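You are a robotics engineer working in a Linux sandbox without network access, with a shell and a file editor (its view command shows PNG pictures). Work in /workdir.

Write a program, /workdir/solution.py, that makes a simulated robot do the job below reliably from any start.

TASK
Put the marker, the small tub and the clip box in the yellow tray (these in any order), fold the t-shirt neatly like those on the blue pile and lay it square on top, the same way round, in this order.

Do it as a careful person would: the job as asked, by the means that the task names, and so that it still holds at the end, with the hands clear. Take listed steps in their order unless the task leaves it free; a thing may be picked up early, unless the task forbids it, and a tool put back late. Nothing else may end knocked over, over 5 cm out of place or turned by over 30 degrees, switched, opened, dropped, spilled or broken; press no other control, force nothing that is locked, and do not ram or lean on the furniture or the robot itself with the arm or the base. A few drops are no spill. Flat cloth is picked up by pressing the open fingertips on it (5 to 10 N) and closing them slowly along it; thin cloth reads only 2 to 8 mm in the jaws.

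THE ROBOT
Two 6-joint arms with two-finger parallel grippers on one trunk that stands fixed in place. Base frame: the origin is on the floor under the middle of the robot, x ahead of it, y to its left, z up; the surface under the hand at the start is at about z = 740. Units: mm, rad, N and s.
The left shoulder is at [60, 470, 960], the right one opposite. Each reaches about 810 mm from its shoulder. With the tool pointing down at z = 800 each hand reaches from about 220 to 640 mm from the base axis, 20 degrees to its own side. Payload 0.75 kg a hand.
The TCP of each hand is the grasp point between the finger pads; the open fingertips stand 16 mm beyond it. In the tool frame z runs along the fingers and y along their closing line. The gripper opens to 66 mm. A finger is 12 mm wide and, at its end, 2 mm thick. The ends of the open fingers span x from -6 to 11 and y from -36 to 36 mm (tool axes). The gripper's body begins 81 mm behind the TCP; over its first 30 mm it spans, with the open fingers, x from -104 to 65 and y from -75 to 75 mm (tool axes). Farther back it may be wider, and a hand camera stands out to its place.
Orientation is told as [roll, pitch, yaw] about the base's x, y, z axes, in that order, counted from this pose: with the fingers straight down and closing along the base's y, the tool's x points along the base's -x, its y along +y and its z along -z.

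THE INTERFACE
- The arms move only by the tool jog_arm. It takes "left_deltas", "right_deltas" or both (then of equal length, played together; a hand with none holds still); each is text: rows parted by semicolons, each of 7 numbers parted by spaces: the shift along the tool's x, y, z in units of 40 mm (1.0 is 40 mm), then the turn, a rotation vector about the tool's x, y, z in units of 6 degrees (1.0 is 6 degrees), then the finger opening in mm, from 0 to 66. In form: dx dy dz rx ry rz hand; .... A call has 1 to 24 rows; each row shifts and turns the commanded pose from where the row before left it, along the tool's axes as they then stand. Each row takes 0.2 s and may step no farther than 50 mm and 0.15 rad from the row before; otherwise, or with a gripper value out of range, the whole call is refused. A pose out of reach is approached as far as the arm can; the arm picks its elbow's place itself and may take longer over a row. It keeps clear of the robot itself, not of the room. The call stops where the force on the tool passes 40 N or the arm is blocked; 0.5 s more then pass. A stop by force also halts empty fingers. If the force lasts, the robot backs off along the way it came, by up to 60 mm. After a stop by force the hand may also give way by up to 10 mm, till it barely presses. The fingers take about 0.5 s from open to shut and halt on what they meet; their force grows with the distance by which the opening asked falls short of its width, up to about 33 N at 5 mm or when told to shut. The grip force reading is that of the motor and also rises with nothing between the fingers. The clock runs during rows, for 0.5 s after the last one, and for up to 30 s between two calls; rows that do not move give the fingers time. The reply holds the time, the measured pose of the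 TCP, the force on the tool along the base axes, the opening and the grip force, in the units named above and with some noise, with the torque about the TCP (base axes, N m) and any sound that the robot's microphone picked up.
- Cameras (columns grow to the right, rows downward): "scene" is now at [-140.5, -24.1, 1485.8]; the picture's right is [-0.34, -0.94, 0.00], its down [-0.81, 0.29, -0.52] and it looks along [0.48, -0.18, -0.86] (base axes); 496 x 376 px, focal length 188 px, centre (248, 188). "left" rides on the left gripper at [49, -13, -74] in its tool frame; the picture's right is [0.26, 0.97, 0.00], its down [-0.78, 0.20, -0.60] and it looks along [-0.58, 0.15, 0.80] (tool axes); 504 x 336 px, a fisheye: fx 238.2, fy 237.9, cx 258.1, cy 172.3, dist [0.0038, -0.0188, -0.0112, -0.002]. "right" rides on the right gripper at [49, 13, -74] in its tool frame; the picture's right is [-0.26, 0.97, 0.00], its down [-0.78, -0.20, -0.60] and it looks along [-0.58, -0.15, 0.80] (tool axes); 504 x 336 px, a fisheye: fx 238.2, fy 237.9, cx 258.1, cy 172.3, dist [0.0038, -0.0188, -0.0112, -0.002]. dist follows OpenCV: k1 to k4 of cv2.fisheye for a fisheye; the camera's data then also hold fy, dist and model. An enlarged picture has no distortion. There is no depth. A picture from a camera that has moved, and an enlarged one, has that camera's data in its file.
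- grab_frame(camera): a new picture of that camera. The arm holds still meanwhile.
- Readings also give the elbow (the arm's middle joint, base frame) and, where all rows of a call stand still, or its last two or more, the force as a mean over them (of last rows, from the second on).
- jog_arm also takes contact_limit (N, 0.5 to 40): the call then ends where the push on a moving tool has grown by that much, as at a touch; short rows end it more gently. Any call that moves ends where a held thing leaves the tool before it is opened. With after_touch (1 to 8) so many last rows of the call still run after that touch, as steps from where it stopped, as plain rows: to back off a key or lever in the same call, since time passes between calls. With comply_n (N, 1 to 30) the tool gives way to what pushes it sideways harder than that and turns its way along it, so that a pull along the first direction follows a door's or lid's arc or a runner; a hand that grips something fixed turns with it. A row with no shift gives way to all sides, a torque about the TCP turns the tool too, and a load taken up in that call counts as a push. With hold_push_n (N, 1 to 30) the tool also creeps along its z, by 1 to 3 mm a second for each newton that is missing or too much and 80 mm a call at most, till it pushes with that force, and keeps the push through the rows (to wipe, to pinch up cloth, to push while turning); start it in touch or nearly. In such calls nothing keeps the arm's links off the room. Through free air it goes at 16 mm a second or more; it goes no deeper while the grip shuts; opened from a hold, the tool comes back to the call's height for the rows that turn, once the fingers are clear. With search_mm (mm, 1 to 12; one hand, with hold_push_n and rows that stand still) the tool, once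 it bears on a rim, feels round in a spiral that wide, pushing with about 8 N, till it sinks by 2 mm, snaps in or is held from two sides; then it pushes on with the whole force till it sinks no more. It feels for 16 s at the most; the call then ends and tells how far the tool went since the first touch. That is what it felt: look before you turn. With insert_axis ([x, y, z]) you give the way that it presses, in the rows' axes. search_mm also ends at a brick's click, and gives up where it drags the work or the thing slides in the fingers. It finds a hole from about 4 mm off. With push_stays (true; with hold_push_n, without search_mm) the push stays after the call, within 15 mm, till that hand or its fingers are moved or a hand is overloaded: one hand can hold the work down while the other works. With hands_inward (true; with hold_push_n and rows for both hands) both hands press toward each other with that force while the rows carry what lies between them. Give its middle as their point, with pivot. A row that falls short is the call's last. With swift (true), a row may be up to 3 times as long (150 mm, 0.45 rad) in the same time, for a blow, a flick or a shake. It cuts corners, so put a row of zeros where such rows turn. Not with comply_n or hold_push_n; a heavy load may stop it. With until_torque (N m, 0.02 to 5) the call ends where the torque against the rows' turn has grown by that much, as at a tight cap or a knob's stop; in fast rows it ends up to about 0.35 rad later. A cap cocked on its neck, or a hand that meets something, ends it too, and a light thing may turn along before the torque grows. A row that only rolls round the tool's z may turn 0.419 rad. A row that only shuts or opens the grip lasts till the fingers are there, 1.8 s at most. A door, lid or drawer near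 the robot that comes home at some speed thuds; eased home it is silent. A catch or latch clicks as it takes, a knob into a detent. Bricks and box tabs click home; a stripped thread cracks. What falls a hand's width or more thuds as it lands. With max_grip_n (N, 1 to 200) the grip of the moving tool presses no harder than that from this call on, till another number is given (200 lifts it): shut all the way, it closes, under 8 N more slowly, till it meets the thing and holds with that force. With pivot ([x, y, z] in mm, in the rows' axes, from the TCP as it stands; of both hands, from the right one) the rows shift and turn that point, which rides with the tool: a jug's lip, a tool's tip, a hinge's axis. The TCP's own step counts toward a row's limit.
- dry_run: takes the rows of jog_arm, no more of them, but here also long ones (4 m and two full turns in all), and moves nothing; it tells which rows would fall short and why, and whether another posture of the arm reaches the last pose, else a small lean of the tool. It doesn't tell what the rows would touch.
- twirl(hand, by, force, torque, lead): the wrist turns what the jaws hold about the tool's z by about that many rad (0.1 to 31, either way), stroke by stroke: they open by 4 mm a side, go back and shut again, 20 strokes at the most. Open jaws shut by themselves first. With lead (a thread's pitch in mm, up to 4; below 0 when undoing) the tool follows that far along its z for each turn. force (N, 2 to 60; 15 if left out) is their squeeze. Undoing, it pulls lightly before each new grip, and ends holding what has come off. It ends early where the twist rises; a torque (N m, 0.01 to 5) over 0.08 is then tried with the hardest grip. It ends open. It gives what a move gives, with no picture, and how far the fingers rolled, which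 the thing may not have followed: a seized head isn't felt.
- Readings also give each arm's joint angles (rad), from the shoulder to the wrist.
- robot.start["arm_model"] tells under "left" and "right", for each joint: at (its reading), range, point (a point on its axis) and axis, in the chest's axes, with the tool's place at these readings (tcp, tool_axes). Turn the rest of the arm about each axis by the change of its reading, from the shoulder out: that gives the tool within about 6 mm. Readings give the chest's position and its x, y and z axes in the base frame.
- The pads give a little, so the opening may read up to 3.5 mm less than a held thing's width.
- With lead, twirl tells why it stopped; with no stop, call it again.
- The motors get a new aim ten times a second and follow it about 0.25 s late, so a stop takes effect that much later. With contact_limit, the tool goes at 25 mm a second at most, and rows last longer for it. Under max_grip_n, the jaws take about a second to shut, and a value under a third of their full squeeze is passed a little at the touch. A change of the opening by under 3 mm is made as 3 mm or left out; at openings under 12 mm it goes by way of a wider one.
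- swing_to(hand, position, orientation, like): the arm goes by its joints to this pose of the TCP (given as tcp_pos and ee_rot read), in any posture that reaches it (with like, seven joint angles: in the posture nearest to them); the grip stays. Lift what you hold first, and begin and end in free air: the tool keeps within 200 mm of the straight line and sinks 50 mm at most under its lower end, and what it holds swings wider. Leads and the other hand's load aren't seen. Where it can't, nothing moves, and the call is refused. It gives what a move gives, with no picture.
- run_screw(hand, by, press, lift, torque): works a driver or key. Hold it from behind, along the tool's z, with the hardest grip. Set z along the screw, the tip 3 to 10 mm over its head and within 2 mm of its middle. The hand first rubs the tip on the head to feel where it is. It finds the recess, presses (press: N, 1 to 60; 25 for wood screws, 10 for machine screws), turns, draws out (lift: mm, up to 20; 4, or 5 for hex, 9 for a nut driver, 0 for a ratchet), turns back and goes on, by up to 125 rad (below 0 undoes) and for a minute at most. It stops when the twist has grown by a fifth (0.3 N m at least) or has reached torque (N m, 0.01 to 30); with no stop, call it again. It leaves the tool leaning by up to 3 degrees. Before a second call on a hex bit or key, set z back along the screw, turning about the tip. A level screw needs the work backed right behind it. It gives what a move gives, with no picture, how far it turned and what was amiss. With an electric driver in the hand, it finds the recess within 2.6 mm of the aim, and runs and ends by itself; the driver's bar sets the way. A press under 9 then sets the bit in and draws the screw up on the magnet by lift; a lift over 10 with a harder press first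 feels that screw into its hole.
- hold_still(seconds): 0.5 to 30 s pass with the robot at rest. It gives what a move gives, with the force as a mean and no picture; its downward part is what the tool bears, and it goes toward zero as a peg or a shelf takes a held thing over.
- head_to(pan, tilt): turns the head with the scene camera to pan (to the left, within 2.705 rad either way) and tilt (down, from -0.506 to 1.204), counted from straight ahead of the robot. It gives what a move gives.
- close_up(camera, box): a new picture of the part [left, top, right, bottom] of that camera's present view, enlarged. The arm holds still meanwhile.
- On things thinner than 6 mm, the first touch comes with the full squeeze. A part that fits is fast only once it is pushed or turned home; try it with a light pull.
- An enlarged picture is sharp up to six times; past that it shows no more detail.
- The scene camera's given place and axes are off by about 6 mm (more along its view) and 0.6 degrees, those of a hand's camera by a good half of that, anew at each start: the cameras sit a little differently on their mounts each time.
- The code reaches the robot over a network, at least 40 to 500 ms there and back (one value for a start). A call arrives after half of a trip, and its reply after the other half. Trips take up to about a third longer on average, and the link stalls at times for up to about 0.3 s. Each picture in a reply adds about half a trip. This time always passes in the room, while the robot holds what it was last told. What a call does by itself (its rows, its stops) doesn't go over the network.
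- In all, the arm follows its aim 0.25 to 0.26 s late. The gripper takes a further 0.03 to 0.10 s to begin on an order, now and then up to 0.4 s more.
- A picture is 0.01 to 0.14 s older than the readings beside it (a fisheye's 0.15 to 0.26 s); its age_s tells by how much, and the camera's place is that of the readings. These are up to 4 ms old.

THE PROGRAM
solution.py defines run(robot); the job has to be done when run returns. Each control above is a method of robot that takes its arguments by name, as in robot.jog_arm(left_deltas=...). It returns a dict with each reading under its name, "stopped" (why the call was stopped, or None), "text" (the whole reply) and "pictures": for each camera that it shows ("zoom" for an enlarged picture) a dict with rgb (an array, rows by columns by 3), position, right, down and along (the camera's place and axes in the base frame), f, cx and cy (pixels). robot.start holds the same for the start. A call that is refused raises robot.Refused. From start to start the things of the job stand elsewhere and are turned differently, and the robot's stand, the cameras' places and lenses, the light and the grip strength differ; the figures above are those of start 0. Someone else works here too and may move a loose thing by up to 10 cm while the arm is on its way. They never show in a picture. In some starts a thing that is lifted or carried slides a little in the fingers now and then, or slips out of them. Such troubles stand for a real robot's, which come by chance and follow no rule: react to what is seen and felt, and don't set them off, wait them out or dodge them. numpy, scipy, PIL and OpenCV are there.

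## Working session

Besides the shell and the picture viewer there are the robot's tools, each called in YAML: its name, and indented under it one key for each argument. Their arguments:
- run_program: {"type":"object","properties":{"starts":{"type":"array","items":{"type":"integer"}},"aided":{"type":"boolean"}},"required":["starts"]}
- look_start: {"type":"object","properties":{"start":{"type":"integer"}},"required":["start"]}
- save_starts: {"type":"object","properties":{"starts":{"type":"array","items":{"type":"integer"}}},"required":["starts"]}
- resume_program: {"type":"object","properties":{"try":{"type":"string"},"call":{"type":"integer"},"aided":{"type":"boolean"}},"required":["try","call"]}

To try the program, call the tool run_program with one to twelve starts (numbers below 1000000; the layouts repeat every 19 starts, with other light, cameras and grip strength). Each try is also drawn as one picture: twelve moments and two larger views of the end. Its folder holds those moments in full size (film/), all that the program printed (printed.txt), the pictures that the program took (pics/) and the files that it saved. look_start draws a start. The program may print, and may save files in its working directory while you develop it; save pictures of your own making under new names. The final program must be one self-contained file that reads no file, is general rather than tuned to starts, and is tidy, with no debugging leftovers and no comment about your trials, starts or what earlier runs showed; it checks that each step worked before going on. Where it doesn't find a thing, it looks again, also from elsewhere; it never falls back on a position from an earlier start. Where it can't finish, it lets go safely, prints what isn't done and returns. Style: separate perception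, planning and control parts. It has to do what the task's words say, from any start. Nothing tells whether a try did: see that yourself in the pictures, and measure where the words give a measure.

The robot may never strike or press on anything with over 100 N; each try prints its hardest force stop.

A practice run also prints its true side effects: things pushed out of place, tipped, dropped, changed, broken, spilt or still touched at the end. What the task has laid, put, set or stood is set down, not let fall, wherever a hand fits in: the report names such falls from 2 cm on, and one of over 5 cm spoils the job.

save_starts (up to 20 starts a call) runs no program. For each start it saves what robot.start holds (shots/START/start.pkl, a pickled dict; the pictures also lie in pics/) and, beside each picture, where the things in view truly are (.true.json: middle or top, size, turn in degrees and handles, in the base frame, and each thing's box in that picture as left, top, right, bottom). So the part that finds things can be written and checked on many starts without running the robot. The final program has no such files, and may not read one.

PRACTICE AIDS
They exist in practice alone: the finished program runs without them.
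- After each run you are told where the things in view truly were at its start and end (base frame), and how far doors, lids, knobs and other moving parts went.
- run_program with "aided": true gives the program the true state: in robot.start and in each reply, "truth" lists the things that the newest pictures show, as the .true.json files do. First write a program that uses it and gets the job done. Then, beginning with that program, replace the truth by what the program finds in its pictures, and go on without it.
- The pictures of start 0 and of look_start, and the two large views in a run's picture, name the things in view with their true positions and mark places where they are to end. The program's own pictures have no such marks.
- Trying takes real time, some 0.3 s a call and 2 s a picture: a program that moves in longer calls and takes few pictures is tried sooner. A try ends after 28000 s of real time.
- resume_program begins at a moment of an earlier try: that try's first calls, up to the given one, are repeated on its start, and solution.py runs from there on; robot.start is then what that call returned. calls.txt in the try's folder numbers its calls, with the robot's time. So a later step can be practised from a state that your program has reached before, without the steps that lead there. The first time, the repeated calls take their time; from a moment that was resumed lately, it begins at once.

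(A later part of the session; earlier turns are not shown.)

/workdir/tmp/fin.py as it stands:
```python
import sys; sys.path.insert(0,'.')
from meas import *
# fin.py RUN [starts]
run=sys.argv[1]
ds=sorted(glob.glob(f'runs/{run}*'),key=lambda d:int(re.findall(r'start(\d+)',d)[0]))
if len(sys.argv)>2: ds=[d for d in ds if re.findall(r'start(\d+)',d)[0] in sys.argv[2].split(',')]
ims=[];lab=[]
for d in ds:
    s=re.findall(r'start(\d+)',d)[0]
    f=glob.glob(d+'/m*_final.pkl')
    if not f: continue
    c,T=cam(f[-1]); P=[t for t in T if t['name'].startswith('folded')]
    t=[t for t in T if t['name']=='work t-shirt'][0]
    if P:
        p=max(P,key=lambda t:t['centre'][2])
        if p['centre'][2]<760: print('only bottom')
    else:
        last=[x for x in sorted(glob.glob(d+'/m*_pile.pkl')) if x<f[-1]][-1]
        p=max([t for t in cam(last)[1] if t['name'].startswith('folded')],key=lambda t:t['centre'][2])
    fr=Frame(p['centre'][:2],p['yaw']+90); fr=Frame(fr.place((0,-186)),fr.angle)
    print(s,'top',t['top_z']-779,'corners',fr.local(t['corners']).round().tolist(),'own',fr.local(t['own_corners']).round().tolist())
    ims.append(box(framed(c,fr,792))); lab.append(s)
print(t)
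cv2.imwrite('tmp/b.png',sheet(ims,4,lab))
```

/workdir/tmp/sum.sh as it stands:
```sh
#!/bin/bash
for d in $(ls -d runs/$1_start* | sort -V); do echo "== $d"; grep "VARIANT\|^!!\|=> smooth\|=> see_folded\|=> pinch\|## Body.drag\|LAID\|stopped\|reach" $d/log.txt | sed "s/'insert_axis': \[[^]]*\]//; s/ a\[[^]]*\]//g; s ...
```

```bash
cd /workdir && ls && ls runs | tail -15 && tmp/sum.sh 027 160 | head -120
```

```text
big.py
cal0.py
cal1.py
cal2.py
cal3.py
cal4.py
cal5.py
cal6.py
fake.py
meas.py
mk.sh
mkres.py
mock.py
ms.py
multi.py
old
p
pics
pics.py
pz.py
runs
sag.py
shots
solution.py
src
start0
tcl.py
tmp
viz.py
026_start52
026_start53
026_start54
027_start55
027_start56
027_start57
027_start58
027_start59
027_start60
027_start61
027_start62
027_start63
027_start64
027_start65
027_start66
== runs/027_start55
  #72 t=101.7 r=109 n=3 {} L[499. 110. 789.] e[0. 0. 0.] F[ 0.  0. -4.] w28.9 stopped in row 3 (left hand): the held thing left the tool; the commanded pose is 
=> pinch {left:H(411,-12;-41;[ 4. -4.]), right:H(315,-402;-22;[-9.  4.])}
=> smooth F(403,440;96.9)
=> pinch {left:H(619,92;2;[37.  1.]), right:H(274,59;7;[0. 0.])}
=> see_folded (F(211,232;181.1), 378.0 378 378)
## Body.drag ({right:H(435,-605;20;[0. 0.])}, {right:H(434,-73;-7;[0. 0.])}, 39.0, 12) call 181 t 284.2 real 999
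=> see_folded (F(211,232;181.1), 378.0 378 378)
=> pinch {left:H(562,96;-179;[19.  0.]), right:H(323,104;9;[23.  4.])}
LAID F(622,-276;-23.6) print in pile frame [-14.5 -11.3] -3.9
== runs/027_start56
=> pinch {left:H(419,-8;-41;[ 4. -4.]), right:H(318,-406;-22;[-9.  4.])}
=> smooth F(410,441;96.5)
  #150 t=172.0 r=598 n=2 {'max_grip_n': 200, 'hold_push_n': 10, } L[636.  86. 748.] e[ 6. -1. -0.] F[-0. -3. 13.] w3.4 R[273.  62. 746.] e[-0.  2.  0.] F[ 2.  5
=> pinch {left:H(623,91;1;[38.  1.]), right:H(274,60;6;[0. 0.])}
=> see_folded (F(213,258;177.3), 376.0 376 376)
## Body.drag ({right:H(521,-627;20;[0. 0.])}, {right:H(434,-73;-3;[0. 0.])}, 39.0, 12) call 165 t 198.6 real 897
=> see_folded (F(213,258;177.4), 376.0 376 376)
=> pinch {left:H(552,99;-183;[14. -1.]), right:H(312,122;15;[28.  8.])}
LAID F(631,-278;-23.9) print in pile frame [-15.3 -17.2] -4.3
== runs/027_start57
=> pinch {left:H(418,-6;-41;[ 4. -3.]), right:H(319,-406;-22;[-9.  3.])}
=> smooth F(412,434;96.7)
=> pinch {left:H(626,84;-3;[37. -2.]), right:H(274,52;7;[0. 0.])}
=> see_folded (F(209,235;181.0), 384.6 382 388)
## Body.drag ({right:H(474,-641;20;[0. 0.])}, {right:H(434,-73;3;[0. 0.])}, 39.0, 12) call 163 t 245.5 real 951
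=> see_folded (F(209,234;181.1), 384.6 381 388)
  #182 t=279.3 r=1117 n=2 {'max_grip_n': 200, 'hold_push_n': 12, } L[578.  94. 745.] e[ 5. -3. -0.] F[-10.   7.  14.] w7.8 R[351. 114. 749.] e[ 6.  4. -1.] F[-1
=> pinch {left:H(570,98;-179;[21.  0.]), right:H(340,106;14;[24.  6.])}
LAID F(633,-276;-22.2) print in pile frame [  0.6 -28.3] 0.0
== runs/027_start58
=> pinch {left:H(418,-8;-41;[ 4. -4.]), right:H(316,-406;-22;[-9.  4.])}
=> smooth F(396,429;98.3)
=> pinch {left:H(619,86;-2;[37. -1.]), right:H(276,45;8;[0. 0.])}
=> see_folded (F(220,244;179.5), 373.0 373 373)
## Body.drag ({right:H(510,-650;20;[0. 0.])}, {right:H(434,-73;-7;[0. 0.])}, 39.0, 12) call 175 t 252.1 real 981
=> see_folded (F(220,244;179.5), 373.0 373 373)
  #196 t=289.4 r=1209 n=2 {'max_grip_n': 200, 'hold_push_n': 12, } L[569.  95. 744.] e[ 5. -2. -0.] F[-4.  2. 14.] w6.8 R[330. 118. 750.] e[ 6.  1. -1.] F[ 1.  
=> pinch {left:H(561,98;-180;[17. -0.]), right:H(320,112;13;[25.  6.])}
LAID F(624,-266;-20.9) print in pile frame [ -5.8 -13.4] -1.2
== runs/027_start59
=> pinch {left:H(419,-6;-41;[ 4. -4.]), right:H(318,-402;-22;[-9.  4.])}
=> smooth F(406,439;95.8)
=> pinch {left:H(615,87;1;[37.  1.]), right:H(274,61;6;[0. 0.])}
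=> see_folded (F(221,246;178.5), 376.3 374 379)
## Body.drag ({right:H(504,-630;20;[0. 0.])}, {right:H(434,-73;0;[0. 0.])}, 39.0, 12) call 163 t 212.0 real 892
=> see_folded (F(222,245;178.6), 375.8 374 378)
=> pinch {left:H(565,94;-181;[20. -0.]), right:H(326,112;17;[22.  7.])}
LAID F(628,-268;-20.5) print in pile frame [ -4.8 -12.5] -0.7
== runs/027_start60
=> pinch {left:H(420,-2;-46;[ 3. -3.]), right:H(316,-399;-22;[-9.  4.])}
=> smooth F(445,451;92.4)
  #149 t=158.2 r=489 n=3 {'hold_push_n': 10, } L[636.  84. 747.] e[ 3. -3.  5.] F[-5.  3.  5.] w56.2 R[276.  85. 746.] e[1. 4. 4.] F[-2. -6.  6.] w56.2  left ha
  #150 t=163.9 r=561 n=2 {'max_grip_n': 200, 'hold_push_n': 10, } L[638.  85. 747.] e[ 2.  1. -1.] F[ 4. -3.  9.] w6.1 R[276.  90. 746.] e[ 0.  5. -0.] F[-0. -2
=> pinch {left:H(633,87;-8;[36. -5.]), right:H(275,81;2;[12.  0.])}
=> see_folded (F(205,247;179.0), 382.7 380 385)
## Body.drag ({right:H(528,-622;20;[0. 0.])}, {right:H(434,-73;-11;[0. 0.])}, 39.0, 12) call 165 t 188.9 real 862
=> see_folded (F(205,248;178.9), 382.7 380 385)
=> pinch {left:H(557,98;-181;[16. -0.]), right:H(325,114;17;[23.  7.])}
LAID F(637,-262;-18.2) print in pile frame [  4.6 -18.1] 1.5
  #245 t=304.2 r=1867 n=1 {'max_grip_n': 200} L[659. 476. 772.] e[0. 0. 0.] F[-9.  0.  0.] w0.0 stopped in row 1 (left hand): the force on the tool passed its l
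  #278 t=337.8 r=1909 n=1 {'max_grip_n': 200} L[673. 476. 775.] e[0. 0. 0.] F[-8. -0.  1.] w23.8 stopped in row 1 (left hand): the force on the tool passed its 
!! Tidying slide Failure('the tray does not go to its place')
== runs/027_start61
=> pinch {left:H(414,-14;-41;[ 5. -4.]), right:H(320,-405;-22;[-9.  3.])}
=> smooth F(400,423;98.5)
=> pinch {left:H(626,80;-6;[36. -4.]), right:H(274,37;9;[0. 0.])}
=> see_folded (F(205,241;179.6), 384.0 380 388)
## Body.drag ({right:H(497,-637;20;[0. 0.])}, {right:H(434,-73;-10;[0. 0.])}, 39.0, 12) call 159 t 247.8 real 938
=> see_folded (F(205,241;179.6), 384.0 380 388)
  #178 t=283.2 r=1137 n=2 {'max_grip_n': 200, 'hold_push_n': 12, } L[573.  89. 743.] e[ 6. -3. -0.] F[-8.  7. 13.] w6.8 R[342. 118. 749.] e[ 6.  3. -0.] F[ 2.  
=> pinch {left:H(562,95;-180;[18. -0.]), right:H(332,109;13;[26.  6.])}
LAID F(622,-280;-26.0) print in pile frame [-17.2 -12.4] -5.9
== runs/027_start62
=> pinch {left:H(418,-6;-41;[ 4. -3.]), right:H(318,-405;-22;[-9.  4.])}
=> smooth F(411,419;97.4)
  #151 t=223.5 r=722 n=2 {'max_grip_n': 200, 'hold_push_n': 10, } L[634.  60. 749.] e[ 2. -3. -0.] F[-2. -1. 12.] w5.4 R[274.  36. 745.] e[ 0.  1. -0.] F[-1. -3
=> pinch {left:H(626,72;-8;[37. -5.]), right:H(274,35;7;[0. 0.])}
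=> see_folded (F(218,243;179.4), 377.3 375 380)
## Body.drag ({right:H(527,-594;20;[0. 0.])}, {right:H(434,-73;13;[0. 0.])}, 39.0, 12) call 166 t 258.5 real 1257
=> see_folded (F(218,242;179.4), 377.5 376 379)
  #184 t=294.6 r=1468 n=2 {'max_grip_n': 200, 'hold_push_n': 12, } L[575.  88. 746.] e[ 4. -3. -0.] F[-8.  4. 14.] w6.6 R[339. 121. 751.] e[ 5.  1. -0.] F[-0.  
=> pinch {left:H(566,96;-181;[20. -0.]), right:H(328,110;12;[26.  6.])}
LAID F(651,-250;-17.9) print in pile frame [ 14.9 -26.2] 3.0
== runs/027_start63
=> pinch {left:H(412,-10;-41;[ 4. -3.]), right:H(318,-401;-22;[-9.  4.])}
=> smooth F(399,438;97.2)
=> pinch {left:H(617,90;2;[38.  1.]), right:H(273,55;7;[0. 0.])}
=> see_folded (F(207,245;178.9), 380.0 378 382)
## Body.drag ({right:H(525,-663;20;[0. 0.])}, {right:H(434,-73;-13;[0. 0.])}, 39.0, 12) call 164 t 208.8 real 870
=> see_folded (F(207,245;178.9), 380.0 378 382)
=> pinch {left:H(556,95;-181;[16. -0.]), right:H(321,112;12;[26.  5.])}
LAID F(629,-273;-21.3) print in pile frame [ -8.  -13.9] -1.6
== runs/027_start64
=> pinch {left:H(415,-9;-41;[ 4. -4.]), right:H(318,-402;-22;[-9.  4.])}
=> smooth F(415,431;96.5)
=> pinch {left:H(628,81;-4;[38. -2.]), right:H(275,50;6;[0. 0.])}
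=> see_folded (F(214,251;178.2), 371.5 360 383)
## Body.drag ({right:H(498,-648;20;[0. 0.])}, {right:H(434,-73;5;[0. 0.])}, 39.0, 12) call 157 t 197.9 real 910
=> see_folded (F(214,251;178.2), 371.9 360 384)
=> pinch {left:H(563,97;-182;[18. -1.]), right:H(329,116;16;[26.  8.])}
LAID F(627,-268;-21.0) print in pile frame [  4.1 -17.4] 1.6
== runs/027_start65
=> pinch {left:H(420,-9;-41;[ 5. -4.]), right:H(318,-406;-22;[-9.  4.])}
=> smooth F(413,442;95.4)
=> pinch {left:H(619,88;0;[37.  0.]), right:H(274,64;5;[0. 0.])}
=> see_folded (F(219,250;178.9), 377.6 373 382)
## Body.drag ({right:H(608,-640;20;[0. 0.])}, {right:H(434,-73;9;[0. 0.])}, 39.0, 12) call 163 t 210.3 real 865
## Body.drag ({left:H(366,-73;-61;[ 5. -8.]), right:H(494,-269;25;[0. 0.])}, {left:H(368,-65;-65;[ 5. -8.]), right:H(482,-269;21;[0. 0.])}, 39.0, 12) call 175 t
=> see_folded (F(218,250;178.7), 377.6 373 382)
=> pinch {left:H(567,100;-181;[19. -0.]), right:H(333,117;17;[26.  8.])}
LAID F(612,-278;-27.7) print in pile frame [-24.3 -13.5] -7.1
== runs/027_start66
=> pinch {left:H(419,-6;-41;[ 4. -4.]), right:H(319,-402;-22;[-9.  3.])}
=> smooth F(404,422;98.2)
=> pinch {left:H(627,79;-7;[36. -4.]), right:H(276,37;8;[0. 0.])}
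=> see_folded (F(206,250;178.0), 379.8 377 383)
## Body.drag ({right:H(517,-603;20;[0. 0.])}, {right:H(434,-73;16;[0. 0.])}, 39.0, 12) call 164 t 202.7 real 864
=> see_folded (F(206,250;178.1), 379.4 376 382)
  #184 t=234.3 r=1023 n=2 {'max_grip_n': 200, 'hold_push_n': 12, } L[562.  90. 745.] e[ 5. -3. -1.] F[-3. -0. 15.] w6.2 R[330. 125. 743.] e[ 6.  1. -0.] F[-1. -
```

```bash
cd /workdir && python3 tmp/fin.py 027 && wc -l p/*.py
```

```text
55 top 36.0 corners [[-153.0, 371.0], [-132.0, 24.0], [170.0, 48.0], [141.0, 368.0]] own [[56.0, 72.0], [-20.0, 100.0], [46.0, 183.0], [-10.0, 103.0]]
56 top 40.0 corners [[-150.0, 354.0], [-150.0, 34.0], [152.0, 29.0], [147.0, 362.0]] own [[43.0, 75.0], [-62.0, 62.0], [34.0, 151.0], [-45.0, 129.0]]
57 top 41.0 corners [[-135.0, 349.0], [-144.0, 15.0], [144.0, 26.0], [136.0, 359.0]] own [[50.0, 71.0], [-45.0, 60.0], [38.0, 127.0], [-40.0, 127.0]]
58 top 42.0 corners [[-147.0, 355.0], [-140.0, 20.0], [146.0, 33.0], [137.0, 364.0]] own [[40.0, 72.0], [-25.0, 65.0], [38.0, 165.0], [-53.0, 147.0]]
59 top 38.0 corners [[-146.0, 364.0], [-152.0, 34.0], [154.0, 37.0], [145.0, 362.0]] own [[61.0, 56.0], [-52.0, 64.0], [35.0, 151.0], [-44.0, 136.0]]
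60 top 45.0 corners [[-146.0, 349.0], [-150.0, 28.0], [147.0, 33.0], [138.0, 364.0]] own [[60.0, 83.0], [-50.0, 68.0], [31.0, 129.0], [-34.0, 147.0]]
61 top 39.0 corners [[-156.0, 368.0], [-150.0, 38.0], [149.0, 30.0], [146.0, 360.0]] own [[45.0, 83.0], [-55.0, 81.0], [32.0, 165.0], [-45.0, 141.0]]
62 top 32.0 corners [[-151.0, 331.0], [-141.0, 6.0], [152.0, 22.0], [132.0, 360.0]] own [[45.0, 62.0], [-45.0, 42.0], [36.0, 114.0], [-51.0, 144.0]]
63 top 42.0 corners [[-145.0, 371.0], [-154.0, 35.0], [143.0, 26.0], [143.0, 365.0]] own [[102.0, 78.0], [-48.0, 97.0], [29.0, 158.0], [-52.0, 137.0]]
64 top 47.0 corners [[-135.0, 336.0], [-139.0, 18.0], [151.0, 34.0], [135.0, 379.0]] own [[41.0, 87.0], [-72.0, 49.0], [40.0, 126.0], [-46.0, 148.0]]
65 top 47.0 corners [[-149.0, 355.0], [-135.0, 19.0], [139.0, 45.0], [137.0, 361.0]] own [[46.0, 67.0], [-36.0, 70.0], [37.0, 152.0], [3.0, 102.0]]
66 top 42.0 corners [[-156.0, 362.0], [-135.0, 26.0], [153.0, 41.0], [150.0, 360.0]] own [[46.0, 80.0], [-41.0, 85.0], [31.0, 159.0], [-47.0, 145.0]]
{'name': 'work t-shirt', 'centre': [415.0, -190.0, 790.0], 'corners': [[216.0, -278.0, 800.0], [539.0, -374.0, 787.0], [624.0, -98.0, 792.0], [323.0, 8.0, 805.0]], 'top_z': 821.0, 'own_corners': [[550.0, -185.0, 780.0], [516.0, -265.0, 781.0], [471.0, -172.0, 780.0], [458.0, -250.0, 786.0]], 'lies_open': 0.31, 'neck': [599.0, -241.0, 781.0]}
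  139 p/a_base.py
   59 p/b1_things.py
   71 p/b2_cloth.py
  212 p/b_see.py
   73 p/c1_things.py
  150 p/c2_shirt.py
  113 p/c_plan.py
  277 p/d_ctl.py
  394 p/e_steps.py
   88 p/x_dbg.py
   33 p/x_probe.py
   11 p/x_var.py
 1620 total
```

View /workdir/tmp/b.png

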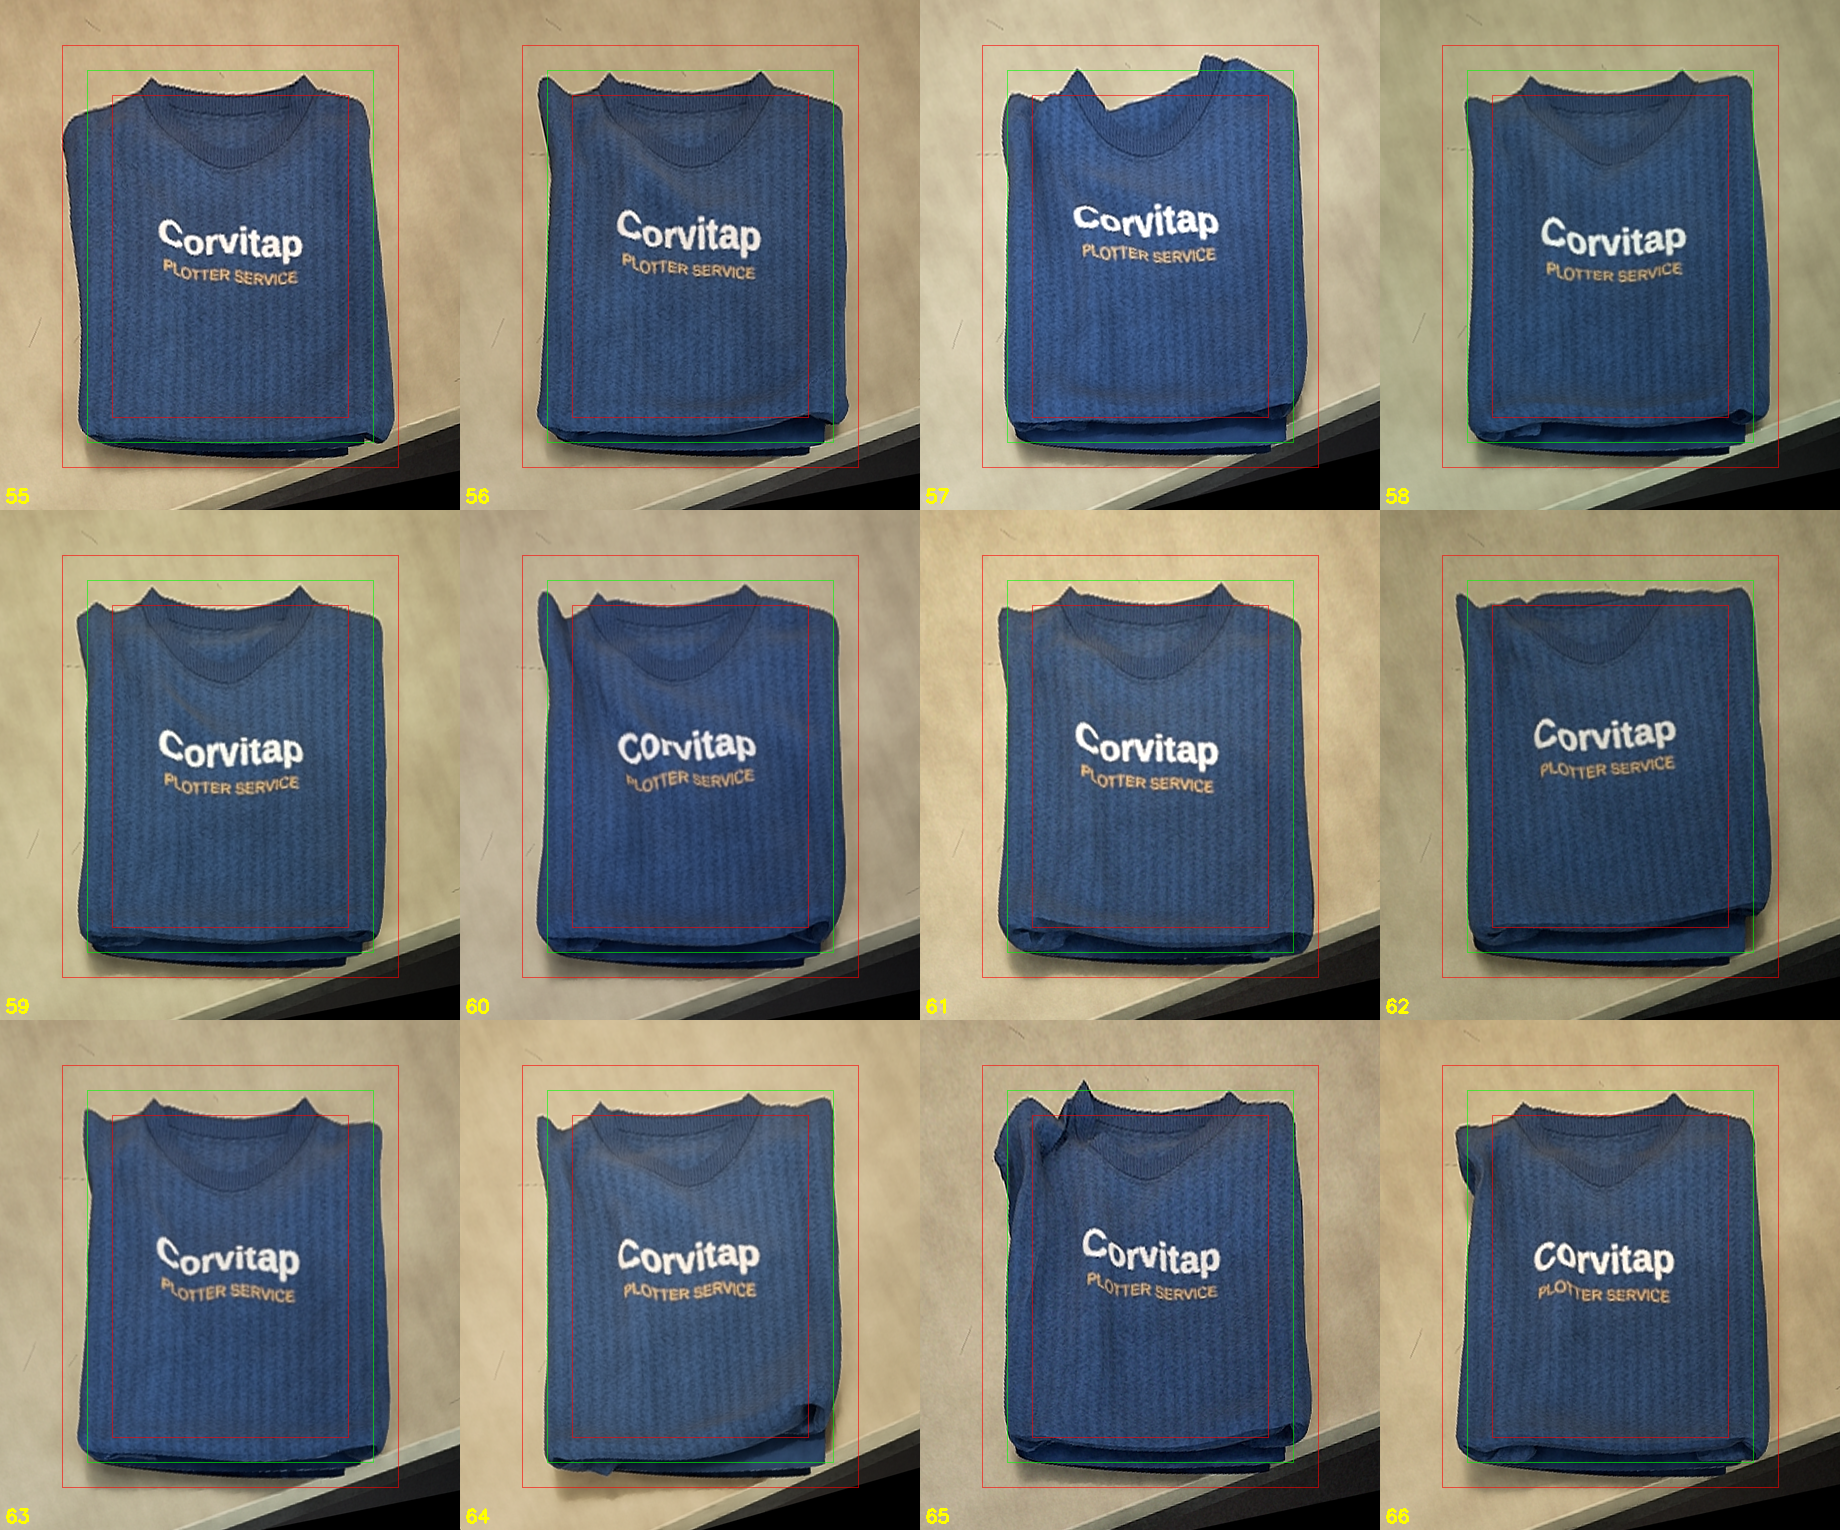

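```bash
cd /workdir && cat p/a_base.py p/b_see.py
```

```text
"""Puts three small things in a tray, folds a t-shirt and lays it on the pile.

Units are mm and degrees, in the base frame.  A hand's place is that of its fingertips.
"""
from contextlib import suppress
from dataclasses import dataclass, replace

import cv2
import numpy as np
from scipy import ndimage
from scipy.optimize import least_squares
from scipy.spatial.transform import Rotation
from scipy.stats import theilslopes

LEFT, RIGHT = HANDS = ('left', 'right')
SIDE = {LEFT: 1, RIGHT: -1}
TABLE = 740.0
TABLE_FRONT, TABLE_BACK, TABLE_LEFT, TABLE_RIGHT = 240.0, 930.0, 545.0, -1000.0

UPPER_ARM, FOREARM, WRIST_TO_TCP, TCP_TO_TIP = 305.9, 300.0, 200.0, 16.0
UPPER_ARM_BEND = 0.1974
SHOULDER = {hand: np.array([60.0, 470.0 * SIDE[hand], 960.0]) for hand in HANDS}
TOOL_DOWN = np.diag([-1.0, 1.0, -1.0])
OPEN = 66.0


class Failure(Exception):
    """A step did not work."""


class Mishap(Failure):
    """The shirt did not behave; beginning anew with it may help."""


# ---------------------------------------------------------------- geometry

def vec(*values):
    return np.array(values, float)


def at(xy, height=0.0):
    """The point that lies height above the table at xy."""
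    return vec(xy[0], xy[1], TABLE + height)


def norm(v):
    return np.linalg.norm(v, axis=-1)


def unit(v):
    return v / (norm(v) + 1e-9)


def limited(v, most):
    return v * min(1.0, most / (norm(v) + 1e-9))


def heading(v):
    return np.degrees(np.arctan2(v[1], v[0]))


def toward(angle):
    return vec(np.cos(np.radians(angle)), np.sin(np.radians(angle)))


def wrap(angle, period=360.0):
    return (angle + period / 2) % period - period / 2


def spin(rotvec):
    """The matrix of a rotation vector given in degrees."""
    return Rotation.from_rotvec(np.radians(rotvec)).as_matrix()


def spin_of(matrix):
    return np.degrees(Rotation.from_matrix(matrix).as_rotvec())


def main_axis(points):
    """The middle of the points, the heading along which they spread most, and their length that way."""
    middle = points.mean(0)
    way = np.linalg.eigh(np.cov(points.T))[1][:, 1]
    return middle, heading(way), np.ptp(points @ way)


class Frame:
    """Places on a flat thing: v runs against its heading (down a shirt, from the collar), u across it to the left."""

    def __init__(self, origin, angle):
        self.origin, self.angle = np.asarray(origin, float), angle
        self.axes = np.array([toward(angle + 90), -toward(angle)])

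    def place(self, uv):
        return self.origin + np.asarray(uv, float) @ self.axes

    def local(self, xy):
        return (np.asarray(xy, float)[..., :2] - self.origin) @ self.axes.T

    def moved(self, uv, turn=0.0):
        return Frame(self.place(uv), self.angle + turn)

    def near(self, other, distance, turn, period=360.0):
        return norm(self.origin - other.origin) < distance and abs(wrap(self.angle - other.angle, period)) < turn


def azimuth(hand, point):
    return heading(np.asarray(point)[:2] - SHOULDER[hand][:2])


def arm_angles(hand, wrist):
    """Distance of the wrist from the shoulder, the shoulder's angle and the forearm's direction."""
    offset = wrist - SHOULDER[hand]
    radius, distance = norm(offset[..., :2]), norm(offset)
    span = np.clip(distance, 20.0, UPPER_ARM + FOREARM - 0.1)
    slope = np.arctan2(radius, offset[..., 2])
    at_shoulder = np.arccos((UPPER_ARM ** 2 + span ** 2 - FOREARM ** 2) / (2 * UPPER_ARM * span))
    at_wrist = np.arccos((FOREARM ** 2 + span ** 2 - UPPER_ARM ** 2) / (2 * FOREARM * span))
    level = np.sin(slope + at_wrist) / np.maximum(radius, 1.0)
    forearm = np.stack([offset[..., 0] * level, offset[..., 1] * level, np.cos(slope + at_wrist)], -1)
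    return distance, slope - at_shoulder - UPPER_ARM_BEND, forearm


def joint_axes(hand, tcp, axes):
    """Direction and a point of each of the six joint axes, from the shoulder out."""
    wrist = tcp - WRIST_TO_TCP * axes[:, 2]
    forearm = arm_angles(hand, wrist)[2]
    across = vec(*toward(azimuth(hand, wrist) + 90), 0)
    return [(vec(0, 0, 1), SHOULDER[hand]), (across, SHOULDER[hand]), (across, wrist - FOREARM * forearm),
            (forearm, wrist), (unit(np.cross(forearm, axes[:, 2])), wrist), (axes[:, 2], wrist)]


def arm_error(joints, error):
    """The motion (matrix, shift) from the read to the true tool, for six joint offsets and a shift."""
    matrix, shift = np.eye(3), error[6:9].copy()
    for turn, (_, point) in zip(spin([axis * offset for (axis, _), offset in zip(joints, error)]), joints):
        shift += matrix @ (point - turn @ point)
        matrix = matrix @ turn
    return matrix, shift


# ---------------------------------------------------------------- perception: cameras

class Camera:
    """A picture with the place and lens of the camera that took it."""

    def __init__(self, picture):
        self.rgb = np.ascontiguousarray(picture['rgb'])
        self.position = np.array(picture['position'], float)
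        self.axes = np.array([picture[key] for key in ('right', 'down', 'along')], float).T
        self.focal = vec(picture['f'], picture.get('fy', picture['f']))
        self.centre = vec(picture['cx'], picture['cy'])
        self.fisheye = picture['dist'] if picture.get('model') == 'fisheye' else None

    def placed(self, position, axes):
        other = object.__new__(Camera)
        other.__dict__.update(self.__dict__, position=position, axes=axes)
        return other

    def remounted(self, error):
        """The camera turned and shifted along its own axes."""
        return self.placed(self.position + self.axes @ error[3:6], self.axes @ spin(error[:3]))

    def carried(self, matrix, shift):
        return self.placed(matrix @ self.position + shift, matrix @ self.axes)

    def local(self, points):
        return (points - self.position) @ self.axes

    def project(self, points):
        local = self.local(points)
        flat, depth = local[..., :2], local[..., 2]
        if self.fisheye is None:
            scale, seen = 1 / np.maximum(depth, 1.0), depth > 1
        else:
            radius = norm(flat) + 1e-9
            angle = np.arctan2(radius, depth)
            scale, seen = angle * np.polyval([*self.fisheye[::-1], 1], angle ** 2) / radius, angle < 1.0
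        return np.where(seen[..., None], self.centre + self.focal * flat * scale[..., None], -99.0)

    def hit(self, rays, z=TABLE):
        """Where rays, given in the camera's axes, meet the level z."""
        rays = rays @ self.axes.T
        return (self.position + rays * ((z - self.position[2]) / rays[..., 2:]))[..., :2]


class Map:
    """A grid over a part of the table, for views from above: rows run along -x, columns along -y."""

    def __init__(self, x_range, y_range, step):
        self.corner, self.step = vec(x_range[1], y_range[1]), step
        self.xy = np.stack(np.meshgrid(np.arange(x_range[1], x_range[0], -step),
                                       np.arange(y_range[1], y_range[0], -step), indexing='ij'), -1)

    def sample(self, camera, image, z=TABLE):
        """The image laid onto the level z, and where it covers the grid."""
        pixel = camera.project(np.dstack([self.xy, np.full(self.xy.shape[:2], z)])).astype(np.float32) - 0.5
        covered = np.all((pixel > 1) & (pixel < vec(*image.shape[1::-1]) - 2), -1)
        return cv2.remap(image, pixel, None, cv2.INTER_LINEAR), covered

    def view(self, cameras, z=TABLE):
        out = np.zeros(self.xy.shape[:2] + (3,), np.uint8)
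        for camera in cameras:
            image, covered = self.sample(camera, camera.rgb, z)
            out[covered] = image[covered]
        return out

    def place(self, cells):
        """xy of cells given as OpenCV points (column, row)."""
        return self.corner - self.step * np.asarray(cells, float)[..., ::-1]

    def cell(self, xy):
        return ((self.corner - np.asarray(xy)[..., :2]) / self.step)[..., ::-1]

    def read(self, image, xy):
        return ndimage.map_coordinates(image, np.moveaxis(self.cell(xy), -1, 0)[::-1], float, order=1, mode='nearest')


def channels(rgb):
    return np.moveaxis(rgb.astype(np.float32), -1, 0)


def is_table(rgb):
    r, g, b = channels(cv2.GaussianBlur(rgb, (0, 0), 1))
    return (g > 70) & (b < 1.02 * g) & (b > 0.5 * g) & (r < 1.3 * g) & (r > 0.75 * g)


def is_blue(rgb):
    r, g, b = channels(rgb)
    return ((b - r) > 0.12 * (b + r + 20)) & (b > 1.08 * g)


def is_dark(rgb):
    return (rgb.max(-1) < 60) & (np.ptp(rgb, axis=-1) < 18)


def blobs(mask, least=1):
    """The connected parts of a mask that have at least so many cells, the largest first."""
    _, labels, stats, _ = cv2.connectedComponentsWithStats(mask.astype(np.uint8))
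    areas = stats[1:, cv2.CC_STAT_AREA]
    return [labels == k + 1 for k in np.argsort(-areas) if areas[k] >= least]


def outline(grid, blob):
    contours = cv2.findContours(blob.astype(np.uint8), cv2.RETR_EXTERNAL, cv2.CHAIN_APPROX_NONE)[0]
    return grid.place(max(contours, key=len)[:, 0])


# ---------------------------------------------------------------- perception: calibration

class Calibration:
    """Finds the offsets of the joints and the camera mounts from the grain of the table top,
    which the hands' cameras and the scene camera see alike."""

    PATCH = 22
    SCENE_SPREAD = [0.4] * 3 + [4.5] * 3
    ARM_SPREAD = [1, 1, 1, 3, 3, 3] + [10, 10, 3] + [0.25] * 3 + [2.5] * 3

    def __init__(self):
        self.scene = np.zeros(6)
        self.arm = {hand: np.zeros(9) for hand in HANDS}
        self.mount = {hand: np.zeros(6) for hand in HANDS}
        self.grid = Map((TABLE_FRONT + 10, 900), (-985, 510), 1.5)

    def tool_error(self, hand, tcp, axes):
        return arm_error(joint_axes(hand, tcp, axes), self.arm[hand])

    def grain(self, camera):
        brightness = np.log(camera.rgb[..., :2].mean(-1, dtype=np.float32) + 10)
        bare = cv2.erode(is_table(camera.rgb).astype(np.float32), np.ones((7, 7)))
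        both, covered = self.grid.sample(camera, np.dstack([brightness, bare]))
        weight = (covered & (both[..., 1] > 0.9)).astype(np.float32)
        if camera.fisheye is not None:
            weight *= norm(self.grid.xy - camera.position[:2]) < 2 * (camera.position[2] - TABLE)
        fine, coarse = (cv2.GaussianBlur(both[..., 0] * weight, (0, 0), sigma)
                        / (cv2.GaussianBlur(weight, (0, 0), sigma) + 1e-4) for sigma in (1.3, 6))
        return np.clip(fine - coarse, -0.03, 0.03) * weight, weight

    def match(self, camera, reference, search):
        """Rays of the camera to patches of the table, and the patches' places in the reference."""
        grain, weight = self.grain(camera)
        half, margin = self.PATCH, self.PATCH + search
        usable = cv2.blur(weight * reference[1], (2 * half, 2 * half)) > 0.8
        rays, places = [], []
        for row in range(margin, grain.shape[0] - margin, half):
            for col in range(margin, grain.shape[1] - margin, half):
                if not usable[row, col]:
                    continue
                score = cv2.matchTemplate(reference[0][row - margin:row + margin, col - margin:col + margin],
                                          grain[row - half:row + half, col - half:col + half], cv2.TM_CCOEFF_NORMED)
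                _, best, _, (u, v) = cv2.minMaxLoc(score)
                if best > 0.35 and 0 < u < 2 * search and 0 < v < 2 * search:
                    fine = [(a - c) / (2 * (a - 2 * b + c) - 1e-9) for a, b, c in (score[v, u - 1:u + 2], score[v - 1:v + 2, u])]
                    rays.append(camera.local(at(self.grid.xy[row, col])))
                    places.append(self.grid.place(vec(col + u, row + v) - search + fine))
        return np.array(rays), np.array(places)

    def refine(self, camera, reference, error):
        """Matches from coarse to fine; gives the camera's error and the rays and places that agree with it."""
        for search, tolerances in ((24, (10, 3, 1.5)), (8, (1.5,)), (4, (1.5,))):
            rays, places = self.match(camera.remounted(error), reference, search)
            if len(rays) < 10:
                return error, [], []
            for tolerance in tolerances:
                error = least_squares(lambda e: np.r_[(camera.remounted(e).hit(rays) - places).ravel(), e[:3] / 5, e[3:] / 15],
                                      error, loss='cauchy', f_scale=tolerance).x
        agree = norm(camera.remounted(error).hit(rays) - places) < 2.5
        agree &= agree.mean() >= 0.7
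        return error, rays[agree], places[agree]

    def register(self, camera, reference, likely):
        """The best match from the likely error of the camera or, if that is poor, from others round it."""
        best = likely, [], []
        for guess in [likely] + [vec(*(6 * toward(angle)), 0, 0, 0, 0) for angle in range(0, 360, 60)]:
            best = max(best, self.refine(camera, reference, guess), key=lambda found: len(found[1]))
            if len(best[1]) >= 45:
                break
        return best

    def solve(self, scene_views, shots):
        """shots: (hand, read TCP, read tool axes, camera).  Tells whether there was enough to go by."""
        reference = np.zeros((2,) + self.grid.xy.shape[:2], np.float32)
        for view in scene_views:
            seen = np.array(self.grain(view))
            reference = np.where(seen[1] > 0, seen, reference)
        scene, pairs, likely = scene_views[0], [], {hand: np.zeros(6) for hand in HANDS}
        for hand, tcp, axes, camera in shots:
            error, rays, places = self.register(camera, reference, likely[hand])
            if len(rays) >= 30:
                likely[hand] = error
                pairs.append((hand, joint_axes(hand, tcp, axes), camera, rays, scene.local(np.c_[places, np.full(len(places), TABLE)])))
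        if any(sum(pair[0] == hand for pair in pairs) < 3 for hand in HANDS):
            return False
        spread = vec(*self.SCENE_SPREAD, *self.ARM_SPREAD, *self.ARM_SPREAD)
        usual = {hand: vec(450, 300 * SIDE[hand], 800) for hand in HANDS}

        def misfit(values):
            self.scene = values[:6]
            self.arm = {LEFT: values[6:15], RIGHT: values[21:30]}
            self.mount = {LEFT: values[15:21], RIGHT: values[30:36]}
            true_scene, out = scene.remounted(self.scene), [values / spread]
            for hand, joints, camera, rays, scene_rays in pairs:
                true = camera.remounted(self.mount[hand]).carried(*arm_error(joints, self.arm[hand]))
                out.append((true.hit(rays) - true_scene.hit(scene_rays)).ravel() / 2.5)
            for hand, tcp in usual.items():
                matrix, shift = self.tool_error(hand, tcp, TOOL_DOWN)
                out.append((matrix @ tcp + shift - tcp) * vec(0.3, 0.3, 1.5))
            return np.concatenate(out)

        misfit(least_squares(misfit, np.zeros(len(spread)), loss='soft_l1', x_scale=spread, ftol=1e-4).x)
        return True
```

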